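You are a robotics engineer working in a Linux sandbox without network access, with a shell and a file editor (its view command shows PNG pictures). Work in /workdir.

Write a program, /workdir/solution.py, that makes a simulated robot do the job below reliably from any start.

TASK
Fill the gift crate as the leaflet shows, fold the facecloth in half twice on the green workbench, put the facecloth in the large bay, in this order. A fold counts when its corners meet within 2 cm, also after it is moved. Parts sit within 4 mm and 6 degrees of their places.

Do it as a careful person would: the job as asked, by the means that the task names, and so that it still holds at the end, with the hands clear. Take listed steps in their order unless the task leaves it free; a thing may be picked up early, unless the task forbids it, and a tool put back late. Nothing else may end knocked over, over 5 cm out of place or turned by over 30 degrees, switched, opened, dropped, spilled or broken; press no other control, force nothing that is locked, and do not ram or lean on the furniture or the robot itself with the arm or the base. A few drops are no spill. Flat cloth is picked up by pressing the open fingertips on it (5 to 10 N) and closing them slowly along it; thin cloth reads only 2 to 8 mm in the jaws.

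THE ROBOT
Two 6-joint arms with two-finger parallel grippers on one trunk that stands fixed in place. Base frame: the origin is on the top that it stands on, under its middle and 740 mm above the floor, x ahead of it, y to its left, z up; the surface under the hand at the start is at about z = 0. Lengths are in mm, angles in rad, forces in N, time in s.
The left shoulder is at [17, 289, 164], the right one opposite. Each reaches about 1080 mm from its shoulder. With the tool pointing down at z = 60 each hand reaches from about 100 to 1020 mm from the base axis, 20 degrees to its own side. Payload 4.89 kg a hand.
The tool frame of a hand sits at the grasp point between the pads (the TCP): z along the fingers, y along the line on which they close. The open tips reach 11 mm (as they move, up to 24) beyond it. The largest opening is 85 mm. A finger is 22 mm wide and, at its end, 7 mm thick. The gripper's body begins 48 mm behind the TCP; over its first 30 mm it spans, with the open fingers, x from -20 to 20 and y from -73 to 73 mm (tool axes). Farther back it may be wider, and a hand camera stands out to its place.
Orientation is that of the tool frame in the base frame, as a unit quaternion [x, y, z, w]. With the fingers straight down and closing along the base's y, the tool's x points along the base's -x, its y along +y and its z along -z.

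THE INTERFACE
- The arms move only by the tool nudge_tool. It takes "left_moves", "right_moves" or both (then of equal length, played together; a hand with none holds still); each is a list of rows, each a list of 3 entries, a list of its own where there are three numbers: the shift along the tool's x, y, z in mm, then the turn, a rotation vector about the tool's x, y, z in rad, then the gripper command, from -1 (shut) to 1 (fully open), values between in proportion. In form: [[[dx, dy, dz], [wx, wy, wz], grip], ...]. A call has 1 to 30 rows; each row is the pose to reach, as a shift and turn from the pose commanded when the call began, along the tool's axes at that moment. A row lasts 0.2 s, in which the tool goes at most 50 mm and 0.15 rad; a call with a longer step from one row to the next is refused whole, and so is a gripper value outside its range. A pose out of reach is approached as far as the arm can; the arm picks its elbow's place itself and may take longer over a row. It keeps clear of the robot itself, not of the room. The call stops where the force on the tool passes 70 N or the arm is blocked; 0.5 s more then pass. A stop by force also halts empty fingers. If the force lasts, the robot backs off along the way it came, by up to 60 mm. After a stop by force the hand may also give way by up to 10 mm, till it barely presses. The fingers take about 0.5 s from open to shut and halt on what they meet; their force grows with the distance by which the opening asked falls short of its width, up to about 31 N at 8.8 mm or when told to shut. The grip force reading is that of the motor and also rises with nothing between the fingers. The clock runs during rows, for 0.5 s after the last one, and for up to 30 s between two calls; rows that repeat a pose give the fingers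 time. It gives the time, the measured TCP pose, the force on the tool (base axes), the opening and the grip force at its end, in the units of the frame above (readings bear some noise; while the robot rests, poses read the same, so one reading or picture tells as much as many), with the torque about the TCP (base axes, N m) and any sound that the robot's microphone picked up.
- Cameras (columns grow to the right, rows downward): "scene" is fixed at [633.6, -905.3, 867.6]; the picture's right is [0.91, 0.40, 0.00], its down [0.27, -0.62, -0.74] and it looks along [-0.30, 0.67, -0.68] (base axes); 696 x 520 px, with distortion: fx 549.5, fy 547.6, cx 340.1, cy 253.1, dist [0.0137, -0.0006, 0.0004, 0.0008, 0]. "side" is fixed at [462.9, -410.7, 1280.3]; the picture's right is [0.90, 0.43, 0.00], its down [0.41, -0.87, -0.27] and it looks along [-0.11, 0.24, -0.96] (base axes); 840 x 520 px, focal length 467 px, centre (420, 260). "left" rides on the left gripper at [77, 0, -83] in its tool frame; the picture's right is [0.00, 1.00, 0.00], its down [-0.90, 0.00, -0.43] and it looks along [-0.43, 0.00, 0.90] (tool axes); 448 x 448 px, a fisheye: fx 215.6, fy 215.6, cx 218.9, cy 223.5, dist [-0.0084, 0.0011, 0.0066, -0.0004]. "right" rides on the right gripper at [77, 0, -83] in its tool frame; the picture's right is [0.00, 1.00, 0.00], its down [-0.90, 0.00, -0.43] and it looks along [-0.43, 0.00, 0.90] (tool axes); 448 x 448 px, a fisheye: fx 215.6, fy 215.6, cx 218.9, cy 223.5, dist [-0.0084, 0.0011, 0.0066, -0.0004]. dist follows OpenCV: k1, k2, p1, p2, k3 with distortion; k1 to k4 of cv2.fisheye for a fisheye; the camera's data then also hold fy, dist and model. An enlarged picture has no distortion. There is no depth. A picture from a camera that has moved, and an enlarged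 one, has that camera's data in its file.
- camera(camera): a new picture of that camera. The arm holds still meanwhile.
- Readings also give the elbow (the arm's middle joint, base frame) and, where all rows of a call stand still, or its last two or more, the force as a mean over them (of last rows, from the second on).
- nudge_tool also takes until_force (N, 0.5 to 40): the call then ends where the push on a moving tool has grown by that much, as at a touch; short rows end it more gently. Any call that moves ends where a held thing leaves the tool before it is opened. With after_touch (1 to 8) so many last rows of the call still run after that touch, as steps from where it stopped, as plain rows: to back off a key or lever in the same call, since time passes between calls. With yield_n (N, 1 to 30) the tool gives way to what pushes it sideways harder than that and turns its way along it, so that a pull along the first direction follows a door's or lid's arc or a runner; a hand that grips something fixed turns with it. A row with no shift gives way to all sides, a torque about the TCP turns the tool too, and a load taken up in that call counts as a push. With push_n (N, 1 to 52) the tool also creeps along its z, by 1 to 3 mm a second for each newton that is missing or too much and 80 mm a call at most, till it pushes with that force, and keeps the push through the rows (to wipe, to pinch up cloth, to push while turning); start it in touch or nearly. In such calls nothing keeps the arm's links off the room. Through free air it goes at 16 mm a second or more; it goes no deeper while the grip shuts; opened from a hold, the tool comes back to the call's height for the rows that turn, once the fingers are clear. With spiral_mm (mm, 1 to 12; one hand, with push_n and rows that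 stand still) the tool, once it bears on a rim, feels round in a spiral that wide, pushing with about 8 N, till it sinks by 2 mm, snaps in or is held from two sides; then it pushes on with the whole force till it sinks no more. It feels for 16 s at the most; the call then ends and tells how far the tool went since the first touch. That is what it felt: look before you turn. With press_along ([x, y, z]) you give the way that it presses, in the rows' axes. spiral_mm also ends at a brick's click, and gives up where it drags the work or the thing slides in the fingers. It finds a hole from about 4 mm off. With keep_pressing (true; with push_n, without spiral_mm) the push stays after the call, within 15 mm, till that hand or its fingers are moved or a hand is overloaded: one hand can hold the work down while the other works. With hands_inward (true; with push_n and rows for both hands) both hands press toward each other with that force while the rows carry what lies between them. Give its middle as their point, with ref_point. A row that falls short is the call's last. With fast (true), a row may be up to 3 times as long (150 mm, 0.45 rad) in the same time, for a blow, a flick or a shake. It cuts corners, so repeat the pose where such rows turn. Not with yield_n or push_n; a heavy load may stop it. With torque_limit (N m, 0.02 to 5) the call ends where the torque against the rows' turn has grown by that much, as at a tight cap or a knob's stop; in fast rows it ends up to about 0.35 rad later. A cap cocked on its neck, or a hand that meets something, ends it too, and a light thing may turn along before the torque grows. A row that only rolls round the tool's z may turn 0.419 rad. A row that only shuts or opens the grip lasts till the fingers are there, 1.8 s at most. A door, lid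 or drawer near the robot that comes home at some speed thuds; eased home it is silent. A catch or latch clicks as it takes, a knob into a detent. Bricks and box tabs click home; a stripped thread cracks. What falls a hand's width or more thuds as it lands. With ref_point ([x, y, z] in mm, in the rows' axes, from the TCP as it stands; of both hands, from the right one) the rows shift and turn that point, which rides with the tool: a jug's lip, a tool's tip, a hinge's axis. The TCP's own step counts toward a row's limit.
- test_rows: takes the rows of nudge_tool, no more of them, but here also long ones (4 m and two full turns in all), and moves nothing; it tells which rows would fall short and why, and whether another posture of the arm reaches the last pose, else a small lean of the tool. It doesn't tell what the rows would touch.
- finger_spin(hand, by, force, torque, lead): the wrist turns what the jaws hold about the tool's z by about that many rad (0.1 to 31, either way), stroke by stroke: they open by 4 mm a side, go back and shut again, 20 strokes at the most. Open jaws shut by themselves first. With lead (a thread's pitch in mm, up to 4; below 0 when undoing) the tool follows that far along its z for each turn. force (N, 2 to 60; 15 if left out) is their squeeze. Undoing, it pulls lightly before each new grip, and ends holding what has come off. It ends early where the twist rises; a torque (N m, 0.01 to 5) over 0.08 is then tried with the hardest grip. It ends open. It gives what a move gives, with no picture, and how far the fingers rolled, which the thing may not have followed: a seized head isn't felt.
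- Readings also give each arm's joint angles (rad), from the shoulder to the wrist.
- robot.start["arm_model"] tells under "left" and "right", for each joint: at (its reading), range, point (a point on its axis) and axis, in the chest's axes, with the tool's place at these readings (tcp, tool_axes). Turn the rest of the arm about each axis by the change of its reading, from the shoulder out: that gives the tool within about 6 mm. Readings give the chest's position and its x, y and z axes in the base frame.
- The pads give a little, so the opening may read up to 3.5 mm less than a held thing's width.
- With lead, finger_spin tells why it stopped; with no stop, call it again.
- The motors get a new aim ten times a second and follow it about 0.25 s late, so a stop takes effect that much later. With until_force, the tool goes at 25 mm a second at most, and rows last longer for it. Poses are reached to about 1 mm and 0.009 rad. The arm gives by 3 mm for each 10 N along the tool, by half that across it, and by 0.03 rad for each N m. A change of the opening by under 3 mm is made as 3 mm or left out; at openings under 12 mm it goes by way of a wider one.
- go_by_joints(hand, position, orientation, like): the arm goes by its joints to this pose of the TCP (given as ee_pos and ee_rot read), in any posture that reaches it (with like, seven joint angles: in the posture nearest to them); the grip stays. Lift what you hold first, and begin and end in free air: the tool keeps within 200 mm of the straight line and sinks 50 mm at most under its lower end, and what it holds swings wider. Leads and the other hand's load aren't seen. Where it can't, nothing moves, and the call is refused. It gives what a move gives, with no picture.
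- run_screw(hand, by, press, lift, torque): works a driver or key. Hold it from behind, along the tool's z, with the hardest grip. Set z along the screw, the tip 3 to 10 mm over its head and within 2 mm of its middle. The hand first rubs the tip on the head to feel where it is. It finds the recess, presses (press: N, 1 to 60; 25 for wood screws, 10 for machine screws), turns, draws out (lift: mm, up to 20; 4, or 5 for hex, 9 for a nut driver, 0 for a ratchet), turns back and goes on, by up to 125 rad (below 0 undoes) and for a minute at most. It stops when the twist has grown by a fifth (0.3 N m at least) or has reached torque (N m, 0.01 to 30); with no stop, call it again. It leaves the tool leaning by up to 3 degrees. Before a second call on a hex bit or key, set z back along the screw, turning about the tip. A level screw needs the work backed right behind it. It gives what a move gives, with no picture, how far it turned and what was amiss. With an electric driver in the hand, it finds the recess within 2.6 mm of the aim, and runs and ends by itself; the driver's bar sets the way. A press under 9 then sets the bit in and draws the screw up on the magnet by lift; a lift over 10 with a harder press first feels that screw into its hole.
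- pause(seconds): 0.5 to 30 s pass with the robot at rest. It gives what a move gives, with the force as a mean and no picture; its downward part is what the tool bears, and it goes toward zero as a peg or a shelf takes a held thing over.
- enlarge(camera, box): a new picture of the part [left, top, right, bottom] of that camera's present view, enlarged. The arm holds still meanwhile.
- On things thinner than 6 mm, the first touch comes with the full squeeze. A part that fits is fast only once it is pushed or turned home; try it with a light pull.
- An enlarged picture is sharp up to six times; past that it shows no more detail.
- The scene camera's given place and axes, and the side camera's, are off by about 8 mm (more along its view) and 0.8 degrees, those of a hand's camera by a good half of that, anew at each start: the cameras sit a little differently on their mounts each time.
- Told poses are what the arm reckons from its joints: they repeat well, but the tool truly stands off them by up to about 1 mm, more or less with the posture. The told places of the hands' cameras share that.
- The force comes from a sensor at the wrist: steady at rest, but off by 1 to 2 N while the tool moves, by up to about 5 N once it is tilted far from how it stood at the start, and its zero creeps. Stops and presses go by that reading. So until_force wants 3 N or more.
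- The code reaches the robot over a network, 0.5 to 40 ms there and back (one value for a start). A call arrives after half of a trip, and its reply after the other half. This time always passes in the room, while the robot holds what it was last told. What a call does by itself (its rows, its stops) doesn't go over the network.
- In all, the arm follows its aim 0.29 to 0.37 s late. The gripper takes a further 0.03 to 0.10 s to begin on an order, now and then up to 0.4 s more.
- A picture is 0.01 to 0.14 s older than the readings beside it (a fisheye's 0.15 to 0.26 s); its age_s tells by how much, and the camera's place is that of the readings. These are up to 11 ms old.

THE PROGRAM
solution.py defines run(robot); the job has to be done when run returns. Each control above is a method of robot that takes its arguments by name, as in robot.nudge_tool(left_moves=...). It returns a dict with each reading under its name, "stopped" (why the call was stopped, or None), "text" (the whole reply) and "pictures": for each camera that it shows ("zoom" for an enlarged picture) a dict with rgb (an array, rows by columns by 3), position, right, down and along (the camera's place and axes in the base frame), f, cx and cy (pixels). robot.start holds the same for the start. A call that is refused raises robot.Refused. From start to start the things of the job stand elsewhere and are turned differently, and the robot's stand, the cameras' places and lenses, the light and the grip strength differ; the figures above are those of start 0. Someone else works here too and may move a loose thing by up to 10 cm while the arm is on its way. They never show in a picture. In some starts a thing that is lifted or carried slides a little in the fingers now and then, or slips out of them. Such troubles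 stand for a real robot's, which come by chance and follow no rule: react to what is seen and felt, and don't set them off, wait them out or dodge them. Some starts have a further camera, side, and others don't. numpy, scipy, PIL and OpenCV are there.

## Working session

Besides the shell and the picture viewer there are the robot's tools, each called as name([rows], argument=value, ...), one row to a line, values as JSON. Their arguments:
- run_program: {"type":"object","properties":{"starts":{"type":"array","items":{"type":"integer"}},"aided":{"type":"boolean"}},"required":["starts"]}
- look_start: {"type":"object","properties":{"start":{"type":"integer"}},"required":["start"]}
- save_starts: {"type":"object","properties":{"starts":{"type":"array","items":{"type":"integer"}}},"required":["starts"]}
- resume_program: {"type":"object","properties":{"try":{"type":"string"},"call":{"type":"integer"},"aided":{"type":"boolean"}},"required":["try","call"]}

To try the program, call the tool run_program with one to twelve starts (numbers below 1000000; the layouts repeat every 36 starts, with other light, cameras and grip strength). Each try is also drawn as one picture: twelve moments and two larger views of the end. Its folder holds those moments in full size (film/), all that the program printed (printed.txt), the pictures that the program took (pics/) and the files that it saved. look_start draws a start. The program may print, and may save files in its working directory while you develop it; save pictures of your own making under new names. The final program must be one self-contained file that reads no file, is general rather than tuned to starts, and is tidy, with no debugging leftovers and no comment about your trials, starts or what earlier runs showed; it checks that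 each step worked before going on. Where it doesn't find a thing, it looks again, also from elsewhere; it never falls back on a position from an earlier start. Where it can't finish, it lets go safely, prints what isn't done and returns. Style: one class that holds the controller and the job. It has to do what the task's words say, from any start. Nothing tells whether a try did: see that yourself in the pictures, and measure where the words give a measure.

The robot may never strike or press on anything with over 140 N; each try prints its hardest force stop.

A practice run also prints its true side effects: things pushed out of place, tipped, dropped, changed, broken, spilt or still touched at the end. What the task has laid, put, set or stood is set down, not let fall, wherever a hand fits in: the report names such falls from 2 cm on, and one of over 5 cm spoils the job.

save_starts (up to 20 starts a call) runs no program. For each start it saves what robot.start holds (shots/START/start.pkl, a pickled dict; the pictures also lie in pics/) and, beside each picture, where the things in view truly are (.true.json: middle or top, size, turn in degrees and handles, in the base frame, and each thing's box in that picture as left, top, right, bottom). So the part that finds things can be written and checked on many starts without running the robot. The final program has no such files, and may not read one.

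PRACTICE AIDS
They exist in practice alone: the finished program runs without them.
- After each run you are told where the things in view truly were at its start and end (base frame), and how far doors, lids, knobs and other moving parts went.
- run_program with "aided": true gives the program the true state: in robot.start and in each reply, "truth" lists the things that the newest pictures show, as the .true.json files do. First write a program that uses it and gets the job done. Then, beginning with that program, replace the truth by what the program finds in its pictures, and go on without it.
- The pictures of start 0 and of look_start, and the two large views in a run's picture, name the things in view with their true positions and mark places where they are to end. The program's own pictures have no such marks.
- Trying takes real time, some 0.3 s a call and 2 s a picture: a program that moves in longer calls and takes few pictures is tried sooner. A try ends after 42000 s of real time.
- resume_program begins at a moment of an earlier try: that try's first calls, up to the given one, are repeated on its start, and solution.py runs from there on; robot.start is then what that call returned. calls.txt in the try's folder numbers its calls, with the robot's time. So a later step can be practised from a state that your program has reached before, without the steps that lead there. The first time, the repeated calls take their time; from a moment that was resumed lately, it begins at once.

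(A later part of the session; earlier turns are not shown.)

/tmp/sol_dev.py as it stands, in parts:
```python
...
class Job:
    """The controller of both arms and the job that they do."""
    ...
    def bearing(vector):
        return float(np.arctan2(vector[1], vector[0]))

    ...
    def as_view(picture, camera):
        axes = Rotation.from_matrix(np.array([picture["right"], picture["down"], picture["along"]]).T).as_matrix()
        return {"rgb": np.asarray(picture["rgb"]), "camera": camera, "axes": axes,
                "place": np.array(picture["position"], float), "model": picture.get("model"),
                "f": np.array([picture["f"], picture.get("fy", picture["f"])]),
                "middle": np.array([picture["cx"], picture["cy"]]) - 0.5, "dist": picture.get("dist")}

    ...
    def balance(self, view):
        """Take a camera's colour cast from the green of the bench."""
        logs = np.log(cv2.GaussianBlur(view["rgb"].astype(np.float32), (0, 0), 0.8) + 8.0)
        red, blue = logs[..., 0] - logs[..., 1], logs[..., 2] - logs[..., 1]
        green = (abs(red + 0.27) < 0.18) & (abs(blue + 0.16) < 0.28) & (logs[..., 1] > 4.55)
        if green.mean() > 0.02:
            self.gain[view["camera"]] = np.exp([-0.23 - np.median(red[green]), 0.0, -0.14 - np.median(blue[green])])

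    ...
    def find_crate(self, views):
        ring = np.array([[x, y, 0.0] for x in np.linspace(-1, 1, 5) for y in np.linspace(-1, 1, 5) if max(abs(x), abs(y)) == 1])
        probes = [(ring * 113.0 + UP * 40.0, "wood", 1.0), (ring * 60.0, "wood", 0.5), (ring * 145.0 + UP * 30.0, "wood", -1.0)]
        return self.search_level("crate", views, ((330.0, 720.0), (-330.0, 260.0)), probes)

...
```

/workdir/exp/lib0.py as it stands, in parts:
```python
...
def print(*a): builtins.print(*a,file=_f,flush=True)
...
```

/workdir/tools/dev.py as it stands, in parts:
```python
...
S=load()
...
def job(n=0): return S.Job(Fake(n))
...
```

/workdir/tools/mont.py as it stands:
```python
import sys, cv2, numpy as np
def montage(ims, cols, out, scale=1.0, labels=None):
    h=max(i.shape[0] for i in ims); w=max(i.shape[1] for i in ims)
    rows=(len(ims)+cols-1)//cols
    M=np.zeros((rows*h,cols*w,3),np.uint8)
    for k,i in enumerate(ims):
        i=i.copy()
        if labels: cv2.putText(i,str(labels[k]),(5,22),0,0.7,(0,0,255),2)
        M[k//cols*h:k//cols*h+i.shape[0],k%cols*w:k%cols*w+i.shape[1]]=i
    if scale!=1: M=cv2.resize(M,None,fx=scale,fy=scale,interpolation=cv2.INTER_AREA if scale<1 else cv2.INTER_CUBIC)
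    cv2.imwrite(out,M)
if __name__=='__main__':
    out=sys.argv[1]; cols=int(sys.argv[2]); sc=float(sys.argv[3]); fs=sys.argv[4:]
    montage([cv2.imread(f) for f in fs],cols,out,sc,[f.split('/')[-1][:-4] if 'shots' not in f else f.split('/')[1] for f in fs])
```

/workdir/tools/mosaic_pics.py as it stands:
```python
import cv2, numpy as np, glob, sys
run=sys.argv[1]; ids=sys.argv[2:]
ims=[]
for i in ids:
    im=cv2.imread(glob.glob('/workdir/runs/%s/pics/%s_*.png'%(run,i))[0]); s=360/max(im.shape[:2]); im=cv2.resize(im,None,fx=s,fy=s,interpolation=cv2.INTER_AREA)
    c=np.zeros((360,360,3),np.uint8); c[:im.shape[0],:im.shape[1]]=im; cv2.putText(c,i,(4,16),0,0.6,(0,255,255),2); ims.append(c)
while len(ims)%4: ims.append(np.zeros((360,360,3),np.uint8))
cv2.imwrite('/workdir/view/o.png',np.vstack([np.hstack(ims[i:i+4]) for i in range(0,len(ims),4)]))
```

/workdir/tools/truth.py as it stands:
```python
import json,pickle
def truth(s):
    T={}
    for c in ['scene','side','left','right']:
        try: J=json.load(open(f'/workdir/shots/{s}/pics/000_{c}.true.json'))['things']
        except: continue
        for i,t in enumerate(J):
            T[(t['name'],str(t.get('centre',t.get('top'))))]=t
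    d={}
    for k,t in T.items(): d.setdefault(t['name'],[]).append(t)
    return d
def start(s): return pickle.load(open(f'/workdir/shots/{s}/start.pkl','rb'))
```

```bash
cd /workdir; sed -n 555,720p parts/40_cloth.py; cat parts/90_job.py; grep -n "def find_crate_again" -A32 parts/*.py | cut -d- -f3- 
```

```text
        self.lay_down(self.return_stances(lower)[1:])
        self.cloth = self.by_edge(self.edge(lower), 0.0, CLOTH_SIDE / 4)
        return lower

    def second_folds(self, corners):
        """Plans to lead the far end of the strip in an arc onto its near end. Its hems run from the first corner to the second."""
        width = np.linalg.norm(corners[2] + corners[3] - corners[0] - corners[1]) / 2
        goal, start = (self.moved_edge(np.r_[end[:2], self.bearing(corners[1] - corners[0]) + np.pi / 2], width / 2) for end in corners[:2])
        offsets, reach = {"left": width / 2 - PINCH_ASIDE + 2.0, "right": PINCH_ASIDE - width / 2}, STRIP_REACH - PINCH_GAP / 2
        path = [(start, reach, 0.0), (start, reach, 80.0), (start, STRIP_REACH + 20.0, 45.0), (start, 95.0, 88.0), (start, 155.0, 106.0),
                (start, 215.0, 90.0), (goal, -STRIP_FLAP - 20.0, 58.0), *self.release_path(goal, -STRIP_FLAP, 24.0)]
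        for stances in itertools.islice(self.steady_leads([self.station(offsets, *stop, LAYERS_TILT) for stop in path]), 2):
            yield {"stances": stances, "start": start}

    def second_fold(self, corners):
        """Fold the strip in half. If the hand at the hems has got only one of them, the end is laid back, which gives False."""
        plan, inward = self.begin_lead(self.second_folds(corners), PINCH_GAP), self.unit(corners[0] - corners[1])
        stances = plan["stances"]
        self.see_ends(("right", "left"), corners[1:3], 8.0, 25.0)
        self.touch(stances[0])
        self.work_jaws(HANDS, 0.0, inward, push_n=PINCH_FORCE)
        self.lead(stances[2:4], 16.0)
        if self.opening("right") < TWO_LAYERS or self.opening("left") < 1.0:
            back = self.release_path(plan["start"], PINCH_GAP / 2 - 2.0, 15.0, -1.0)
            self.lay_down([stances[2]] + [self.moved(stances[0], ahead * inward + height * UP) for _, ahead, height in back])
            return False
        self.carry(stances[4:7], 16.0)
        self.lay_down(stances[7:])
        self.cloth = (3.0 * (corners[0] + corners[3]) + corners[1] + corners[2]) / 8.0
        return True

    def facing(self, outline, way):
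        """The corners of the cloth, beginning with those of the edge that faces a way."""
        corners = self.rectangle(outline)[0]
        return np.roll(corners, -np.argmax((corners + np.roll(corners, -1, axis=0)) @ way), axis=0)

    def as_tips(self, first, second):
        """The ends of a straight edge as a pair of tips."""
        along = self.unit(second - first)
        return tuple({"point": point, "sides": {1: along, -1: -along}, "angle": np.pi / 2} for point in (first, second))

    def fold_twice(self, hem, allowed):
        """Make both folds and give the corners of the folded cloth, those of the second crease first.

        Where the cloth's own corners lie farther apart than allowed, or will after the second fold, it is spread again, which gives None.
        """
        lower = self.first_fold(hem)
        along = self.unit(lower[1] - lower[0])
        ahead = np.cross(UP, along)
        for last in (False, False, False, True):
            outline = self.see_cloth(level=8.0)
            corners = self.facing(outline, -ahead)
            seen = np.array([self.see_corner(corners, number, 8.0) for number in (0, 1)])
            upper = seen[:, 0]
            apart = max(np.linalg.norm(upper - lower + np.outer([0.0, HEM_SHIFT + HEM_SLACK / 2], along), axis=1))
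            strayed = max(cdist(points, [points[0], end]).min(axis=1).max() for points, end in zip(seen, lower))
            self.report("strip", lower, upper, apart, strayed)
            if last or self.share(outline) < 0.465 or max(apart, 1.5 * strayed) > allowed:
                self.spread([self.as_tips(*upper)], peel=True)
                return None
            if self.second_fold(np.r_[lower + np.outer((upper - lower) @ ahead / 2, ahead), corners[2:]]):
                break
        outline = self.see_cloth(level=15.0)
        corners = self.facing(outline, along)
        points = np.r_[self.see_corner(corners, 3, 15.0), lower[:1], upper[:1]]
        self.report("packet", points, cdist(points, points).max())
        if cdist(points, points).max() > allowed + 13.0:
            self.tug(self.into_lane(outline, -along - ahead))
            return None
        return corners

    def fold_cloth(self):
        """Spread the cloth until a hem lies free, and fold it twice. Gives the corners of the folded cloth, those of the second crease first."""
        allowed, failures, heaps = 16.5, 0, 0
        for attempt in range(36):
            try:
                outline = self.see_cloth()
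                hem = None if failures else self.free_hem(outline)
                on_crate = self.crate_depth(outline, CRATE_HALF[:2]).max() > 10.0
                heaps = heaps + 1 if self.share(outline) < 0.6 else 0
                if hem is not None:
                    heaps = 1
                    corners = self.fold_twice(hem, allowed)
                    if corners is not None:
                        return corners
                    allowed += 0.75 if allowed < 20.0 else 3.0
                elif failures % 3 == 2 or on_crate or heaps % 6 == 5:
                    self.tug(self.into_lane(outline, self.heading(2.4 * attempt * (not on_crate) - np.pi / 2)))
                else:
                    pairs, skipped = self.neighbours(outline)[:5], max(heaps - 2, 0) // 2 % 3
                    self.spread(pairs[skipped:] + pairs[:skipped], peel=heaps > 0 and heaps % 2 == 0)
                failures = 0
            except RuntimeError as trouble:
                print("Trying again:", trouble)
                failures += 1
                self.let_cloth_go()
        raise RuntimeError("the facecloth could not be folded neatly")

    def put_away_plans(self, corners):
        """Plans to take the folded cloth by the crease between its first two corners and trail it over the left wall into the large bay."""
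        crate, start = self.things["crate"], self.moved_edge(self.edge(corners), 0.0, PACKET_REACH)
        wall = np.r_[self.placed(crate, [LARGE_BAY[0], CRATE_HALF[1], 0.0])[:2], self.bearing(crate["axes"][:, 0])]
        entry, open_place = self.moved_edge(wall, 0.0, 65.0), self.moved_edge(start, 0.0, -PACKET_GAP / 2)
        path = [(open_place, 0.0, 0.0), (open_place, 0.0, 90.0), (start, -8.0, 28.0), (self.blend(start, entry, 0.5), 0.0, 30.0), (entry, 0.0, 36.0),
                (wall, 30.0, 64.0), (wall, -20.0, 66.0), (wall, -65.0, 52.0), (wall, -105.0, 36.0),
                (wall, -145.0, CRATE_FLOOR + 23.0), (wall, -152.0, CRATE_FLOOR + 37.0), (wall, -152.0, 120.0)]
        for hand in HANDS:
            stations = [self.station({hand: 0.0}, *stop, LAYERS_TILT) for stop in path]
            yield from ({"stances": stances} for stances in itertools.islice(self.steady_leads(stations), 3))

    def put_away(self, corners):
        """The inner fingertip holds the folded cloth down while the outer one turns its crease up against it; then it is trailed into the bay."""
        stances = self.begin_lead(self.put_away_plans(corners), PACKET_GAP)["stances"]
        hand, = stances[0]
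        self.see_ends((hand, hand), corners[:2], 15.0, 16.0)
        self.touch(stances[0])
        self.work_jaws([hand], 0.0, self.heading(self.edge(corners)[2] + np.pi / 2), push_n=16.0)
        self.carry(stances[2:5], 14.0)
        self.carry(stances[5:9], 12.0)
        self.carry(stances[9:10], 12.0)
        self.set_gap(hand, 44.0, rows=3)
        self.lead(stances[10:], 16.0)
        self.cloth = self.placed(self.things["crate"], [LARGE_BAY[0], 0.0, 0.0]) * [1.0, 1.0, 0.0]

    def crate_depth(self, points, half, middle=0.0):
        """How far points lie inside a rectangle in the crate."""
        crate = self.things["crate"]
        return (half - np.abs(((points - crate["place"]) @ crate["axes"])[:, :2] - [middle, 0.0])).min(axis=1)

    def place_cloth(self, corners, allowed):
        """Put the folded cloth into the large bay. True if it is then seen there with its corners no farther apart than allowed."""
        for _ in range(3):
            try:
                self.find_crate_again("left")
                self.put_away(corners)
            except RuntimeError as trouble:
                print("Trying again:", trouble)
                self.let_cloth_go()
            outline = self.see_cloth(level=16.0)
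            if self.rectangle(outline)[1] < 0.82 or not 0.19 < self.share(outline) < 0.32:
                return False
            if self.crate_depth(outline, LARGE_BAY[1:], LARGE_BAY[0]).min() > -5.0:
                corners = self.facing(outline, -self.things["crate"]["axes"][:, 1])
                try:
                    seen = self.see_corner(corners, 3, CRATE_FLOOR + 15.0)
                except RuntimeError:
                    return self.rectangle(outline)[1] > 0.86
                self.report("bay", seen, cdist(seen, seen).max())
                return cdist(seen, seen).max() <= allowed
            if self.crate_depth(outline, CRATE_HALF[:2]).max() > 0.0:
                return False
            corners = self.facing(outline, corners[0] - corners[3])
        return False

    # ------------------------------------------------------------------ the job

    def prepare(self):
        """Set the cameras right and learn where everything is."""
        for hand in HANDS:
            self.balance(self.as_view(self.start["pictures"][hand], hand))
        self.right_arms()
        self.overview(["crate", "leaflet"])
        self.calibrate("left")
        self.measure_leaflet("left")
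        if self.leaflet_home is None:
            self.leaflet_home = self.spot(self.things["leaflet"])
        reaches = ([-97.0, 100.0, 60.0], [20.0, 0.0, 190.0], [100.0, -250.0, 30.0], [60.0, -400.0, 30.0])
        self.make_room([("right", self.at(self.things["crate"]["place"] + reach)) for reach in reaches], ["left"])
        self.park("left")
        self.calibrate("right")

    def fill_crate(self):
        self.survey(dropped=bool(self.tried))
        self.note_board()
        self.make_room_to_pick(self.loose())
        for _ in range(2 * len(STEPS)):
            if len(self.seated) == len(STEPS):
                return
            self.fill()
        raise RuntimeError("parts had to be taken out again too often")

    def stow_cloth(self):
        """Fold the cloth and put it into the large bay; if it does not lie neatly there, it is folded anew."""
        self.insist(self.make_room_to_fold)
        for allowed in (17.0, 17.5, 18.5, 20.0):
            corners = self.fold_cloth()
            try:
                if self.place_cloth(corners, allowed):
                    return
            except RuntimeError as trouble:
                print("Trying again:", trouble)
        raise RuntimeError("the facecloth does not lie folded in the large bay")

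    def insist(self, step):
        """Do a step; if it goes wrong, it is begun anew, twice at the most."""
        for _ in range(2):
            try:
                return step()
            except RuntimeError as trouble:
                self.recover(trouble)
        return step()

    def empty_hands(self):
        for hand in HANDS:
            if self.held[hand]:
                self.set_down(hand)
        if self.lane is not None:
            self.let_cloth_go()

    def park_both(self):
        for hand in HANDS:
            self.park(hand)

    def run(self):
        """Do the steps in their order as far as they can be done, tidy up and say what is left."""
        left = ["fill the crate", "fold the facecloth and put it in the large bay"]
        try:
            self.insist(self.prepare)
            self.insist(self.fill_crate)
            left.pop(0)
            self.stow_cloth()
            left.pop(0)
        except Exception as trouble:
            print("Stopped:", trouble)
        for tidy in (self.empty_hands, self.return_leaflet, self.park_both):
            try:
                self.insist(tidy)
            except Exception as trouble:
                print("While tidying up:", trouble)
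        print("Not done: " + "; ".join(left) if left else "The job is done.")
parts/30_scene.py:85:    def find_crate_again(self, hand):
        eyes = [self.things["crate"]["place"] + [30.0, y, 560.0] for y in (0.0, -80.0, 80.0)]
        for view in self.look_from(hand, eyes, self.rim(), 170.0):
            crate = self.find_crate([view])
            if crate["support"] > 0.45:
                self.note("crate", crate)
                return
        self.overview(["crate"])

    def follow_crate(self, views):
        """The crate is light: see whether it has been pushed."""
        crate = self.fit(self.levelled(self.things["crate"]), views, 16.0, SLACK_LEVEL)
        if crate["support"] < 0.5:
            crate = self.find_crate(views)
        if crate["support"] > 0.45:
            self.note("crate", crate)

    def calibrate(self, hand):
        """Find how a hand's camera truly sits, from views of the crate that all have to agree."""
        side = 1.0 if hand == "left" else -1.0
        for _ in range(3):
            views = []
            for x, y, z, yaw in ((-30.0, 150.0, 470.0, 0.2), (70.0, -110.0, 430.0, -1.4), (20.0, 0.0, 270.0, -2.9),
                                 (10.0, 30.0, 260.0, -1.5), (0.0, 0.0, 265.0, 0.1), (10.0, 40.0, 330.0, 1.2)):
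                eyes = [self.things["crate"]["place"] + [x + out, side * y, z + rise] for rise in (0.0, 50.0) for out in (0.0, 50.0)]
                views += self.look_from(hand, eyes, self.rim(), 25.0, [side * yaw, side * yaw * 0.8])
            self.mount[hand] = np.zeros(6)
            crate = self.fit(self.levelled(self.things["crate"]), views, 20.0, SLACK_LEVEL, calibrate=hand)
            if len(views) > 3 and min(self.fit(crate, [view], 1.5, SLACK_LEVEL)["support"] for view in views) > 0.5:
                self.note("crate", crate)
                return
            self.mount[hand] = np.zeros(6)
            self.find_crate_again(hand)
```

```bash
cd /workdir/tools; python3 mosaic_pics.py 066_start131 911 925 928 932 936 937 948 951 962
```

```text
(no output)
```

View /workdir/view/o.png

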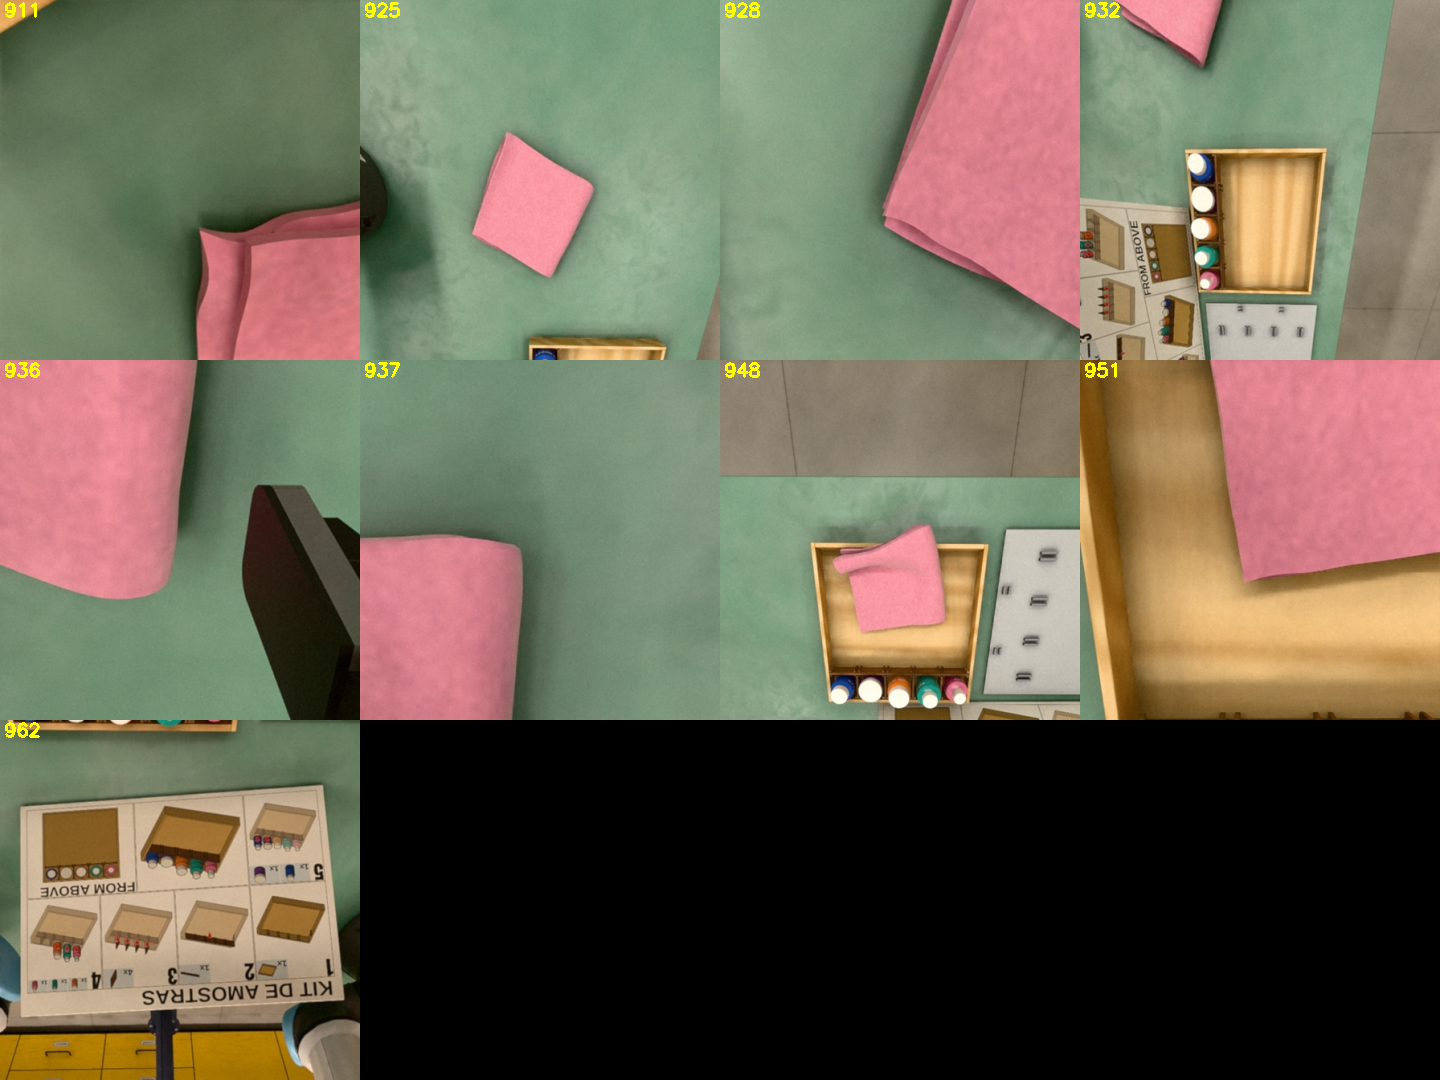

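```bash
cd /workdir; grep -n "def find_crate\b" -B0 -A45 parts/27_find.py; grep -n "def find_crate(" parts/*.py; sed -n 1,84p parts/30_scene.py; cat tools/last_corner.py; grep -n "LARGE_BAY\|CRATE_" parts/00_head.py
```

```text
25:    def find_crate(self, views):
26-        ring = np.array([[x, y, 0.0] for x in np.linspace(-1, 1, 5) for y in np.linspace(-1, 1, 5) if max(abs(x), abs(y)) == 1])
27-        probes = [(ring * 113.0 + UP * 40.0, "wood", 1.0), (ring * 60.0, "wood", 0.5), (ring * 145.0 + UP * 30.0, "wood", -1.0)]
28-        return self.search_level("crate", views, ((330.0, 720.0), (-330.0, 260.0)), probes)
29-
30-    def find_leaflet(self, views):
31-        (front, _), (back, top) = LEAFLET_FACE
32-        across, rise = np.linspace(-195.0, 195.0, 9), np.linspace(0.03, 0.95, 5)
33-
34-        def face(spots):
35-            return np.array([[front + (back - front) * share, y, top * share] for y, share in spots])
36-
37-        inside = face([(y, share) for y in across for share in rise[[0, -1]]] + [(y, share) for y in across[[0, -1]] for share in rise])
38-        beside = face([(y, share) for y in (-230.0, 230.0) for share in rise / 2])
39-        before = np.array([[front + 14.0, y, 0.0] for y in across])
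40-        probes = [(inside, "white", 1.0), (inside, "bench", -1.0), (beside, "bench", 0.7), (before, "bench", 0.7)]
41-        return self.search_level("leaflet", views, ((60.0, 400.0), (-330.0, 260.0)), probes)
42-
43-    def blobs(self, view, colour, least, most):
44-        """Patches of a colour over the bench, of an area between these: their pixels, the largest first."""
45-        mask = cv2.morphologyEx((self.shade(view, colour) > 0.5).astype(np.uint8), cv2.MORPH_CLOSE, np.ones((3, 3)))
46-        count, labels, stats, _ = cv2.connectedComponentsWithStats(mask)
47-        found = []
48-        for label in sorted(range(1, count), key=lambda label: -stats[label, 4])[:12]:
49-            pixels = np.argwhere(labels == label)[:, ::-1]
50-            point = self.on_level(view, pixels.mean(axis=0), 25.0)
51-            area = len(pixels) * ((point - self.eye(view)[0]) @ view["axes"][:, 2] / view["f"][0])**2
52-            if least < area < most and 80.0 < point[0] < 860.0 and abs(point[1]) < 780.0:
53-                found.append(pixels)
54-        return found
55-
56-    def overlap(self, thing, views):
57-        """How well a thing's colours fill its outlines and stop at them, from -1 to 1."""
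58-        inside, around = [], []
59-        for view in views:
60-            for points, colour in self.shape(thing["kind"]):
61-                middle = points.mean(axis=0)
62-                own, normals = self.silhouette(view, thing, points)
63-                own, normals = (values[self.visible(view, self.placed(thing, own))] for values in (own, normals))
64-                if len(own):
65-                    shade = self.shade(view, colour)
66-                    inside.append(self.sample(shade, self.project(view, self.placed(thing, middle + 0.7 * (own - middle)))))
67-                    if colour != "white":
68-                        around.append(self.sample(shade, self.project(view, self.placed(thing, own)) + 4.0 * normals))
69-        if not around:
70-            return -1.0
parts/27_find.py:25:    def find_crate(self, views):

    # ------------------------------------------------------------------ knowing the scene

    def surface(self, kind):
        """Points all over a thing, in its own frame."""
        def grid(*spans):
            return np.array(list(itertools.product(*spans)))

        if kind == "crate":
            points = grid(np.linspace(-1.0, 1.0, 43), np.linspace(-1.0, 1.0, 44), (10.0, 25.0, CRATE_RIM)) * [*CRATE_HALF[:2], 1.0]
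            ribs = grid([9.0 - CRATE_HALF[0]], [step[2] + side for step in STEPS[1:5] for side in (-5.0, 5.0)], (10.0, 25.0))
            return np.r_[points[np.any(np.abs(points[:, :2]) > np.array(CRATE_HALF[:2]) - 7.0, axis=1)], ribs]
        if kind == "leaflet":
            return np.array([[x, y, z] for x, z in np.linspace(*LEAFLET_FACE, 21) for y in np.linspace(-LEAFLET_HALF, LEAFLET_HALF, 29)])
        if kind in DIVIDERS:
            length, thickness, height = DIVIDERS[kind]
            return grid(np.linspace(-length, length, int(length / 3)), (-thickness, thickness), np.linspace(-height, height, 5))
        radius, shoulder, neck, cap_radius, height = BOTTLES[kind]
        levels = np.linspace(0.0, height, 14)
        return self.rings(zip(levels - height / 2, np.interp(levels, (shoulder, neck), (radius, cap_radius))))[::2]

    def note(self, name, thing):
        """Remember where a thing is, or with None that it is there no more."""
        if thing is None:
            self.things.pop(name, None)
            self.obstacles.pop(name, None)
            return
        self.things[name] = thing
        self.obstacles[name] = self.placed(thing, self.surface(thing["kind"]))
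        if name == "crate":
            for step in self.seated:
                self.obstacles[step] = self.placed(self.goal(step), self.surface(step[0]))

    def goal(self, step, lift=0.0):
        """A part at its place in the crate, or so much above it."""
        kind, x, y, yaw = step
        half_height = DIVIDERS[kind][2] if kind in DIVIDERS else BOTTLES[kind][4] / 2
        crate = self.things["crate"]
        return self.thing(kind, self.placed(crate, [x, y, CRATE_FLOOR + half_height + lift]), crate["axes"] @ self.turn(UP * yaw))

    @staticmethod
    def patch(middle, half_x, half_y):
        return np.array([[x, y, 0.0] for x in (-half_x, 0.0, half_x) for y in (-half_y, 0.0, half_y)]) + middle

    def levelled(self, thing):
        """A crate or leaflet set flat on the bench."""
        return dict(thing, place=thing["place"] * [1.0, 1.0, 0.0], axes=self.turn(UP * self.bearing(thing["axes"][:, 0])))

    def rim(self):
        return self.placed(self.things["crate"], self.patch(UP * CRATE_RIM, *CRATE_HALF[:2]))

    def widen_bench(self, view):
        """Add what a view shows of the green top to the known outline of the bench."""
        green = cv2.morphologyEx((self.shade(view, "bench") > 0.5).astype(np.uint8), cv2.MORPH_OPEN, np.ones((5, 5)))
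        for contour in sorted(cv2.findContours(green, cv2.RETR_EXTERNAL, cv2.CHAIN_APPROX_SIMPLE)[0], key=cv2.contourArea)[-1:]:
            points = self.on_level(view, contour[:, 0], 0.0)[:, :2]
            points = np.r_[self.bench, points[np.abs(points).max(axis=1) < 900.0]].astype(np.float32)
            self.bench = cv2.convexHull(points)[:, 0]

    def bench_room(self, points):
        """How far the outermost of these points lies inside the edge of the bench."""
        return min(cv2.pointPolygonTest(self.bench, point[:2], True) for point in np.atleast_2d(points).tolist())

    def overview(self, names):
        """Find the crate, the leaflet or both from high above, from one place after another."""
        finders = {name: find for name, find in (("crate", self.find_crate), ("leaflet", self.find_leaflet)) if name in names}
        for hand, eye in (("left", (490.0, 120.0)), ("left", (600.0, -20.0)), ("right", (520.0, -250.0)), ("left", (450.0, 300.0))):
            if self.held[hand]:
                continue
            pose = self.pose(hand)
            self.move(hand, self.at(pose, max(pose[2], 430.0), pose[5]))
            self.travel(hand, self.over(hand, eye, 540.0, 0.0, 0.3), gap=FULL_GAP)
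            view = self.look(hand)
            self.balance(view)
            self.widen_bench(view)
            for name in list(finders):
                thing = finders[name]([view])
                if thing["support"] > 0.45:
                    self.note(name, thing)
                    del finders[name]
            if not finders:
                return
        raise RuntimeError(f"the {next(iter(finders))} was not found")

# the last close views of the packet's corner on the bench and in the bay
import cv2, numpy as np, glob, re, json, sys
rows=[]
for r in sys.argv[1:]:
    name, *n = r.split(':'); d = glob.glob('/workdir/runs/' + name.replace('_', '_start'))[0]
    fs = sorted(glob.glob(d + '/pics/*zoom.png'), key=lambda f: int(re.findall(r'/(\d+)_', f)[-1]))
    if n: fs = [f for f in fs if int(re.findall(r'/(\d+)_', f)[-1]) <= int(n[0])]
    fs = [f for f in fs if min(abs(json.load(open(f[:-3] + 'json'))['position'][2] - h) for h in (225, 275)) < 2][-2:]
    ims = []
    for f in fs:
        im = cv2.imread(f); h, w = im.shape[:2]; im = cv2.resize(im[h // 6: -h // 6, w // 6: -w // 6], (250, 250), interpolation=cv2.INTER_AREA); cv2.putText(im, name + ' ' + f.split('/')[-1][:-9], (3, 14), 0, .45, (0, 255, 255), 1); ims.append(im)
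    rows.append(np.vstack(ims))
cv2.imwrite('/workdir/view/a.png', np.hstack(rows))
42:CRATE_HALF = (126.0, 129.0, 20.0)
44:CRATE_BOXES = [((123.0, 0.0, 20.0), (3.0, 129.0, 20.0)), ((-123.0, 0.0, 20.0), (3.0, 129.0, 20.0)), ((0.0, 126.0, 20.0), (126.0, 3.0, 20.0)),
46:CRATE_FLOOR, SLOT_TOP, CRATE_RIM = 5.0, 36.5, 40.0
48:LARGE_BAY = (27.0, 93.0, 123.0)
```

```bash
cd /workdir; sed -n 1,24p parts/27_find.py; cat parts/25_fit.py | sed -n 1,200p | grep -n "def fit" -A75; grep -n "def as_view" -A22 parts/20_camera.py; grep -n "def balance" -A22 parts/20_camera.py;  grep -n "def shade" -A40 parts/20_camera.py; ls tools | tr '\n' ' '
```

```text
    # ------------------------------------------------------------------ finding things

    def evidence(self, views, points, colour):
        """How well points match a colour, as a mean over the views; nan where none shows them."""
        total, count = 0.0, 0.0
        for view in views:
            seen = self.visible(view, points)
            total = total + seen * self.sample(self.shade(view, colour), self.project(view, points))
            count = count + seen
        return np.where(count > 0, total / np.maximum(count, 1), np.nan)

    def search_level(self, kind, views, region, probes):
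        """The best level pose of a large thing, by probes (points, colour, weight) on and around it."""
        places = np.array(list(itertools.product(np.arange(*region[0], 16.0), np.arange(*region[1], 16.0), [0.0])))
        found = []
        for yaw in np.arange(-0.6, 0.61, 0.1):
            axes = self.turn(UP * yaw)
            scores = sum(weight * np.nan_to_num(self.evidence(views, places[:, None] + points @ axes.T, colour), nan=0.4).mean(axis=1)
                         for points, colour, weight in probes)
            found.append((scores.max(), self.thing(kind, places[scores.argmax()], axes)))
        found.sort(key=lambda entry: -entry[0])
        return max((self.fit(thing, views, 24.0, SLACK_COARSE) for _, thing in found[:3]), key=lambda thing: thing["support"])

183:    def fit(self, thing, views, reach=12.0, slack=None, calibrate=None, frame=np.eye(3)):
184-        """The thing moved onto its outlines in the views; with calibrate, that hand's camera is set right too.
185-
186-        slack tells how freely it may shift along and turn about the axes of the frame.
187-        Its support is the share of the outline that lies on a matching edge.
188-        """
189-        slack = np.r_[SLACK_FREE if slack is None else slack, 0.4, MOUNT_SLACK if calibrate else []]
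190-        values = np.r_[np.zeros(7), self.mount[calibrate] if calibrate else []]
191-        moved = dict(thing)
192-
193-        def misses(values, edges):
194-            moved.update(place=thing["place"] + frame @ values[:3], axes=self.turn(frame @ values[3:6]) @ thing["axes"])
195-            if calibrate:
196-                self.mount[calibrate] = values[7:]
197-            return np.concatenate([(np.sum((self.project(e["view"], self.placed(moved, e["own"])) - e["targets"])
198-                                           * e["normals"], axis=1) + values[6]) * e["scale"] for e in edges])
199-
200-        while True:
11:    def as_view(picture, camera):
12-        axes = Rotation.from_matrix(np.array([picture["right"], picture["down"], picture["along"]]).T).as_matrix()
13-        return {"rgb": np.asarray(picture["rgb"]), "camera": camera, "axes": axes,
14-                "place": np.array(picture["position"], float), "model": picture.get("model"),
15-                "f": np.array([picture["f"], picture.get("fy", picture["f"])]),
16-                "middle": np.array([picture["cx"], picture["cy"]]) - 0.5, "dist": picture.get("dist")}
17-
18-    def eye(self, view):
19-        """Place and axes of a view's camera, with what is known of its mount's error."""
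20-        mount = self.mount.get(view["camera"], np.zeros(6))
21-        return view["place"] + view["axes"] @ mount[:3], view["axes"] @ self.turn(mount[3:])
22-
23-    def project(self, view, points):
24-        """Pixels of points; those behind the camera come to lie far outside the picture."""
25-        place, axes = self.eye(view)
26-        local = (np.asarray(points, float) - place) @ axes
27-        depth = np.maximum(local[..., 2:], 1e-3)
28-        flat = local[..., :2] / depth
29-        if view["model"] == "fisheye":
30-            radius = np.maximum(np.linalg.norm(flat, axis=-1, keepdims=True), 1e-9)
31-            angle = np.arctan(radius)
32-            flat = flat / radius * angle * np.polyval([*view["dist"][::-1], 1.0], angle**2)
33-        return np.clip(view["middle"] + view["f"] * flat, -1e4, 1e4)
arm.py build.sh cl.sh cl_pics.py cl_seq.py colours.py cv.py dev.py dr.py e4.py ed.py f1.py fake.py fake2.py k.sh lanes.sh last.sh last_corner.py lay.py lg.sh mont.py mosaic_pics.py off.py res.py rp.py scatter.py sj.py sn.py st3.py st4.py st5.py sum.py t_116.py t_al.py t_all.py t_br.py t_br2.py t_br3.py t_c.py t_c1.py t_cal.py t_cal2.py t_cal3.py t_cal4.py t_car.py t_d2.py t_d3.py t_d4.py t_d5.py t_d6.py t_d7.py t_d8.py t_dg.py t_dims.py t_div.py t_f2.py t_f3.py t_f4.py t_f5.py t_f6.py t_fc.py t_find.py t_fs.py t_h.py t_hit.py t_in.py t_ip.py t_k.py t_k2.py t_k3.py t_l12.py t_lane.py t_lane2.py t_leaf.py t_lying.py t_m.py t_m3.py t_m4.py t_m5.py t_map.py t_pa.py t_pick.py t_pl.py t_plan.py t_prof.py t_r1.py t_rack.py t_s.py t_s2.py t_se.py t_st.py t_strip.py t_sw.py t_tilt.py t_top.py t_top2.py t_top3.py t_way.py t_x.py t_y.py t_y2.py t_z.py tin.sh truth.py v_b.py v_in.py v_m.py var.py vs.py vv.py 
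```

```bash
cd /workdir; cat tools/off.py; sed -n 200,225p parts/25_fit.py; grep -n "def balance" -A16 parts/*.py | cut -d- -f3-; sed -n 4,43p parts/40_cloth.py; grep -n "def look_from" -A28 parts/*.py | cut -d- -f3-
```

```text
import sys,re,json,numpy as np
# off.py run [angle] : corner coordinates along/across a direction
run=sys.argv[1]; a=float(sys.argv[2]); al=np.array([np.cos(a),np.sin(a),0]); ac=np.array([-np.sin(a),np.cos(a),0])
for l in open('/workdir/runs/%s/log.txt'%run):
    if l.startswith('CLOTH'):
        K=np.array(json.loads(re.search(r'\[\[.*\]\]',l).group(0)),float)
        print(l.split(' v')[0][6:].ljust(10),' '.join('(%d,%d,%d)'%(k@al,k@ac,k[2]) for k in K))
    elif 'lead' in l or 'RECT' in l: 
        P=re.findall(r'\[([-\d., ]+)\]',l)
        if 'lead' in l: print('     hands',' '.join('(%d,%d,%d) g%s'%(p[:3]@al,p[:3]@ac,p[2],g) for p,g in zip([np.array(json.loads('[%s]'%x)) for x in P[::2]],re.findall(r'\] ([\d.]+)(?: |$)',l))))
        while True:
            edges = [e for e in (self.find_edges(view, moved, reach) for view in views) if e]
            if not edges:
                return dict(thing, support=0.0)
            if reach < 1.0:
                break
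            trust = np.concatenate([self.ramp(e["weights"], 0.1, 0.6) / (0.3 + e["scale"] + reach / 4)**2 for e in edges])
            steps = np.diag(np.minimum(slack, 1.0) * 1e-3)
            slopes = np.array([(misses(values + step, edges) - misses(values - step, edges)) / (2 * step.max()) for step in steps]).T
            for _ in range(4):
                miss = misses(values, edges)
                weights = trust / (1.0 + (miss / (0.15 + reach / 5))**2)
                values = values - np.linalg.solve(slopes.T @ (weights[:, None] * slopes) + np.diag(slack**-2.0),
                                                  slopes.T @ (weights * miss) + values / slack**2)
            misses(values, edges)
            reach *= 0.65
        good = np.concatenate([(e["weights"] > 0.3) & (abs(e["shifts"]) < 0.8 + 0.6 / e["scale"]) for e in edges])
        return dict(moved, support=good.sum() / (len(good) + 4.0), swell=values[6])
parts/25_fit.py:4:    def balance(self, view):
        """Take a camera's colour cast from the green of the bench."""
        logs = np.log(cv2.GaussianBlur(view["rgb"].astype(np.float32), (0, 0), 0.8) + 8.0)
        red, blue = logs[..., 0] - logs[..., 1], logs[..., 2] - logs[..., 1]
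        green = (abs(red + 0.27) < 0.18) & (abs(blue + 0.16) < 0.28) & (logs[..., 1] > 4.55)
        if green.mean() > 0.02:
            self.gain[view["camera"]] = np.exp([-0.23 - np.median(red[green]), 0.0, -0.14 - np.median(blue[green])])

    @staticmethod
    def ramp(values, low, high):
        return np.clip((values - low) / (high - low), 0.0, 1.0)

    def in_crate(self, view):
        """Per pixel, from 0 to 1, whether it looks into the crate."""
        size = view["rgb"].shape[1::-1]
        if "crate" not in self.things:
            return np.zeros(size[::-1])
    def find_cloth(self):
        """The middle of the cloth, searched for from one place after another."""
        for eye in ((480.0, 330.0), (560.0, 150.0), (420.0, 520.0), (520.0, -80.0)):
            self.travel("left", self.over("left", eye, 540.0, 0.0, 0.3), gap=FULL_GAP)
            view = self.look("left")
            self.widen_bench(view)
            for pixels in self.blobs(view, "pink", 7000.0, 150000.0):
                return self.on_level(view, pixels.mean(axis=0), 10.0) * [1.0, 1.0, 0.0]
        raise RuntimeError("the facecloth was not found")

    def cloth_outline(self, view, level):
        """The outline of the cloth on a level, anticlockwise in steps of 2 mm; None unless the view shows all of it."""
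        pink = cv2.resize(self.shade(view, "pink"), None, fx=2, fy=2, interpolation=cv2.INTER_LINEAR) > 0.5
        contours = cv2.findContours(cv2.morphologyEx(pink.astype(np.uint8), cv2.MORPH_OPEN, np.ones((3, 3))),
                                    cv2.RETR_EXTERNAL, cv2.CHAIN_APPROX_NONE)[0]
        if not contours:
            return None
        outline = self.on_level(view, (max(contours, key=cv2.contourArea)[:, 0] - 0.5) / 2, level)
        area = cv2.contourArea(outline[:, :2].astype(np.float32), True)
        if abs(area) < 7000.0 or not self.visible(view, outline).all():
            return None
        outline = ndimage.gaussian_filter1d(outline[::int(np.sign(area))], 1.5, axis=0, mode="wrap") * [1.0, 1.0, 0.0]
        closed = np.r_[outline, outline[:1]]
        run = np.r_[0.0, np.cumsum(np.linalg.norm(np.diff(closed, axis=0), axis=1))]
        return np.stack([np.interp(np.arange(0.0, run[-1], 2.0), run, column) for column in closed.T], axis=1)

    def see_cloth(self, half=230.0, level=4.0):
        """Look at the cloth from above and give its outline."""
        self.park("right")
        for _ in range(4):
            middle = self.find_cloth() if self.cloth is None else self.cloth
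            eyes = [middle + [x, 0.0, z] for z in (500.0, 440.0) for x in (0.0, -60.0, 60.0, -120.0)]
            views = self.look_from("left", eyes, self.patch(middle, half, half), 0.0)
            outline = self.cloth_outline(views[0], level) if views else None
            self.cloth = None if outline is None else (outline.min(axis=0) + outline.max(axis=0)) / 2
            if outline is not None and np.linalg.norm(self.cloth - middle) < 70.0:
                return outline
            half = 270.0
        raise RuntimeError("the facecloth cannot be made out")

parts/20_camera.py:111:    def look_from(self, hand, eyes, points, margin, yaws=None):
        """An enlarged view of points from one of the eyes, as a list: empty if the hand can't get to any."""
        pose = self.vantage(hand, eyes, points, yaws)
        if pose is None:
            return []
        try:
            self.travel(hand, pose, gap=FULL_GAP)
        except RuntimeError:
            return []
        return [self.look(hand, points, margin)]
```

```bash
cd /workdir/tools; sed -n 1,30p t_fc.py; sed -n 12,75p ../parts/25_fit.py; grep -n "def __init__" -A25 ../parts/00_head.py; cat ../runs/066_start131/pics/932_zoom.json
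```

```text
from dev import *
import time
src=''.join(open(f).read() for f in sorted(glob.glob('/workdir/parts_060/*.py'))); O=types.ModuleType('o'); exec(src,O.__dict__)
n=0; diffs=[]
for run in sorted(glob.glob('/workdir/runs/%s_start*' % sys.argv[1])):
    V = views(run)
    if not V: continue
    j = job(0); j.start = pickle.load(open(run+'/start.pkl','rb')); j.__dict__.update(pickle.load(open(sorted(glob.glob(run+'/state*.pkl'))[-1],'rb')))
    i = 0
    while i < len(V) - 4:
        tag = V[i]['tag'].split('/')[-1]; k = 4 if tag in ('seat','withdraw') else 2 if tag == 'hand_over' else 0
        if not k or any(v['tag'] != V[i]['tag'] for v in V[i:i+k]): i += 1; continue
        W = V[i:i+k]; i += k; v = W[-1]; hs = [h for h in ('left','right') if v['held'][h]]
        if not hs: continue
        h = hs[0]; j.mount = v['mount']; j.gain = v['gain']; j.things = dict(W[0]['things']); j.now = v['now']; j.seated = v['seated']
        if k == 4:
            L = list(W); j.look = lambda *a, **kw: L.pop(0)
            try: W = j.aligned_views(h, np.zeros((2,3)))
            except Exception as e: continue
        out = []
        for f in (O.Job.fit_carried, S.Job.fit_carried):
            j.held = {x: v['held'][x] and dict(v['held'][x]) for x in ('left','right')}
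            ok = f(j, h, W); out.append((ok, j.carried(h)))
        d = np.abs(j.corners(out[0][1]) - j.corners(out[1][1])).max(); n += 1
        if d > 1.0 or out[0][0] != out[1][0]:
            T = [t for t in (v['truth']['things'] if isinstance(v['truth'], dict) else v['truth']) if out[0][1]['kind'] in t['name']]
            e = [min([np.linalg.norm(np.array(t['centre']) - o[1]['place']) for t in T], default=-1) for o in out]
            print(run[-12:], v['id'], tag, out[0][1]['kind'], out[0][0], out[1][0], 'diff %.1f' % d, 'err', np.round(e, 1))
print(n, 'fits')
    @staticmethod
    def ramp(values, low, high):
        return np.clip((values - low) / (high - low), 0.0, 1.0)

    def in_crate(self, view):
        """Per pixel, from 0 to 1, whether it looks into the crate."""
        size = view["rgb"].shape[1::-1]
        if "crate" not in self.things:
            return np.zeros(size[::-1])
        crate, pixels = self.things["crate"], np.stack(np.meshgrid(*(np.arange(1.5, side, 4.0) for side in size)), axis=-1)
        local = (self.on_level(view, pixels, CRATE_RIM) - crate["place"]) @ crate["axes"]
        return cv2.resize(np.all(np.abs(local[..., :2]) < CRATE_HALF[:2], axis=-1).astype(np.float32), size)

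    def shade(self, view, colour):
        """Per pixel, from 0 to 1, how well it matches a colour."""
        if "hsv" not in view:
            view["smooth"] = cv2.GaussianBlur(view["rgb"].astype(np.float32), (0, 0), 0.7)
            balanced = view["smooth"] * (self.gain[view["camera"]] / 255.0).astype(np.float32)
            view["hsv"] = cv2.split(cv2.cvtColor(balanced, cv2.COLOR_RGB2HSV))
        if colour not in view:
            (hue, saturation, value), warm = view["hsv"], self.in_crate(view)
            middle, spread, least = COLOURS[colour]
            off = self.wrap(hue, middle, 360.0) - middle
            if colour in ("wood", "brown"):
                off = off - 5.0 * self.ramp(saturation, 0.55, 0.92)
            # Light from the wood in the crate, and from the bench outside it, draws the hue of what lies in the shade.
            dark = self.ramp(value, 0.4, 0.28) * self.ramp(saturation, 0.3, 0.45)
            drawn = 8.0 * dark * (1.0 - warm) if colour == "brown" else warm * {"teal": -14.0, "blue": 10.0, "purple": 12.0 + 30.0 * dark, "pink": 6.0}.get(colour, 0.0)
            off = off - np.clip(off, np.minimum(drawn, 0.0), np.maximum(drawn, 0.0))
            match = self.ramp(abs(off), spread + 1.5, spread - 1.5)
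            match = match * self.ramp(saturation, least - 0.05, least + 0.05) * self.ramp(value, 0.05, 0.13)
            if colour == "white":
                match = self.ramp(saturation, 0.27, 0.19) * self.ramp(value, 0.3, 0.45)
            elif colour == "orange":
                match = match * self.ramp(saturation + value, 1.3, 1.42)
            elif colour == "brown":
                match = match * self.ramp(saturation + value, 1.48, 1.36)
            view[colour] = match.astype(np.float32)
        return view[colour]

    # ------------------------------------------------------------------ fitting shapes to pictures

    @staticmethod
    def box(half, middle=(0.0, 0.0, 0.0)):
        return np.array(list(itertools.product((-1.0, 1.0), repeat=3))) * half + middle

    @staticmethod
    def rings(profile):
        angles = np.linspace(0.0, 2 * np.pi, 36, endpoint=False)
        return np.concatenate([np.c_[radius * np.cos(angles), radius * np.sin(angles), np.full(36, z)]
                               for z, radius in profile])

    def shape(self, kind):
        """A thing as convex solids in its own frame, each with its colour."""
        if kind == "crate":
            return [(self.box(CRATE_HALF, (0.0, 0.0, CRATE_HALF[2])), "wood")]
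        if kind == "leaflet":
            return [(np.array([[x, y, z] for x, z in LEAFLET_FACE for y in (-LEAFLET_HALF, LEAFLET_HALF)]), "white")]
        if kind in DIVIDERS:
            return [(self.box(DIVIDERS[kind]), "brown")]
        radius, shoulder, neck, cap_radius, height = BOTTLES[kind]
        neck_radius = min(cap_radius, radius - 4.0) - 1.0
        body = [(0.0, radius - 1.5), (1.5, radius), (shoulder, radius),
                ((shoulder + neck) / 2, 0.6 * radius + 0.4 * neck_radius), (neck, neck_radius)]
79:    def __init__(self, robot):
80-        self.robot = robot
81-        self.start = robot.start
82-        self.now = dict(robot.start)
83-        self.at_rest = True
84-        self.gap = {hand: FULL_GAP for hand in HANDS}
85-        self.mount = {hand: np.zeros(6) for hand in HANDS}
86-        self.lens = {hand: self.lens_in_tool(hand) for hand in HANDS}
87-        self.gain = {hand: np.ones(3) for hand in HANDS}
88-        self.held = {hand: None for hand in HANDS}
89-        self.things = {}
90-        self.bench = np.zeros((0, 2), np.float32)
91-        self.leaflet_home = None
92-        self.cloth = None
93-        self.peeled = False
94-        self.lane = None
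95-        self.strips = []
96-        self.seated = []
97-        self.tried = []
98-        self.chance = np.random.default_rng(0)
99-        self.obstacles = {"mast": self.rings([(z, 36.0) for z in np.arange(0.0, 1000.0, 40.0)])[::3]}
{"position": [516.3, 38.1, 560.2], "right": [0.9984, 0.0009, -0.0562], "down": [0.0247, -0.9044, 0.426], "along": [-0.0505, -0.4267, -0.9029], "f": 294.9, "cx": 219.3, "cy": 427.2, "age_s": 0.214}
```

```bash
cd /workdir/tools; cat dev.py | head -60; cat > t_cr.py <<'EOF'
# crate finder on the view taken before the cloth is put away
from dev import *
import re, json
def load(f, cam='left'):
    d = json.load(open(f[:-3]+'json')); d['rgb'] = cv2.imread(f)[..., ::-1].copy(); return S.Job.as_view(d, cam)
for run in sorted(glob.glob('/workdir/runs/%s' % sys.argv[1])):
    fs = sorted(glob.glob(run + '/pics/*.png'), key=lambda f: int(re.findall(r'/(\d+)_', f)[-1]))
    j = job(0)
    j.things = {}; j.mount = {h: np.zeros(6) for h in j.mount}
    first = [f for f in fs if f.endswith('left.png')][:2]
    for f in first: j.balance(load(f))
    for f in fs:
        if not f.endswith('zoom.png'): continue
        d = json.load(open(f[:-3]+'json'))
        if abs(d['position'][2] - 560) < 2:
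            v = load(f); c = j.find_crate([v])
            print(run[-12:], f.split('/')[-1], 'eye', d['position'][:2], 'crate', np.round(c['place'],1), round(np.degrees(j.bearing(c['axes'][:,0])),1), round(c['support'],2), flush=True)
EOF
python3 t_cr.py '066_start131'
```

```text
import sys,pickle,glob,types,numpy as np,cv2
sys.path.insert(0,'/workdir/tools')
from truth import *
from mont import montage
np.set_printoptions(precision=2,suppress=True,linewidth=170)
def load():
    src=''.join(open(f).read() for f in sorted(glob.glob('/workdir/parts/*.py')))
    m=types.ModuleType('sol'); open('/tmp/sol_dev.py','w').write(src); exec(compile(src,'/tmp/sol_dev.py','exec'),m.__dict__); return m
S=load()
class Fake:
    def __init__(s,n): s.start=start(n)
def job(n=0): return S.Job(Fake(n))
def views(run): return [pickle.load(open(f,'rb')) for f in sorted(glob.glob(run+'/v*.pkl'))]
def bgr(v): return np.ascontiguousarray(v['rgb'][:,:,::-1])
def tr(v,name):
    T=v['truth']['things'] if isinstance(v['truth'],dict) else v['truth']
    return [t for t in T if t['name']==name]
def tthing(j,t):
    n=t['name']; a=np.radians(t['yaw']); c=np.array(t['centre'],float); Rz=lambda a:j.turn([0,0,a])
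    if 'crate' in n: return j.thing('crate',c*[1,1,0],Rz(a-np.pi/2))
    if 'leaflet' in n: return j.thing('leaflet',c*[1,1,0],Rz(a-np.pi/2))
    if 'divider' in n: return j.thing(n.split()[0],c,Rz(a)@j.turn([np.radians(t['tilt']) if t['tilt']>30 else 0,0,0]))
    return j.thing(n.split()[0],c,np.eye(3))
def draw(j,v,things,im=None,k=1):
    im=cv2.resize(bgr(v),None,fx=k,fy=k,interpolation=cv2.INTER_CUBIC) if im is None else im
    for t in things:
        for P,c in j.shape(t['kind']):
            own,n=j.silhouette(v,t,P)
            for p in j.project(v,j.placed(t,own)): cv2.circle(im,tuple(((p+.5)*k*16-8).astype(int).tolist()),12,(0,0,255) if t['support']>0.5 else (255,0,255),-1,cv2.LINE_AA,4)
    return im
def calibrated(s,run):
    j=job(s); V=views(run); T=pickle.load(open(run+'/truth.pkl','rb')); out={}
    for h in ('left','right'):
        j.balance(j.as_view(start(s)['pictures'][h],h))
        W=[v for v in V if v['camera']==h and v['tag']=='crate']
        if W: out[h]=j.fit(tthing(j,[t for t in T if 'crate' in t['name']][0]),W,14,S.SLACK_LEVEL,h)
    return j,V,T,outTraceback (most recent call last):
  File "/workdir/tools/t_cr.py", line 16, in <module>
    v = load(f); c = j.find_crate([v])
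                     ~~~~~~~~~~~~^^^^^
  File "/tmp/sol_dev.py", line 815, in find_crate
    return self.search_level("crate", views, ((330.0, 720.0), (-330.0, 260.0)), probes)
           ~~~~~~~~~~~~~~~~~^^^^^^^^^^^^^^^^^^^^^^^^^^^^^^^^^^^^^^^^^^^^^^^^^^^^^^^^^^^
  File "/tmp/sol_dev.py", line 806, in search_level
    scores = sum(weight * np.nan_to_num(self.evidence(views, places[:, None] + points @ axes.T, colour), nan=0.4).mean(axis=1)
                 for points, colour, weight in probes)
  File "/tmp/sol_dev.py", line 806, in <genexpr>
    scores = sum(weight * np.nan_to_num(self.evidence(views, places[:, None] + points @ axes.T, colour), nan=0.4).mean(axis=1)
                                        ~~~~~~~~~~~~~^^^^^^^^^^^^^^^^^^^^^^^^^^^^^^^^^^^^^^^^^^^^^^^^^^
  File "/tmp/sol_dev.py", line 795, in evidence
    seen = self.visible(view, points)
  File "/tmp/sol_dev.py", line 692, in visible
    place, axes = view["tool"]
                  ~~~~^^^^^^^^
KeyError: 'tool'
```

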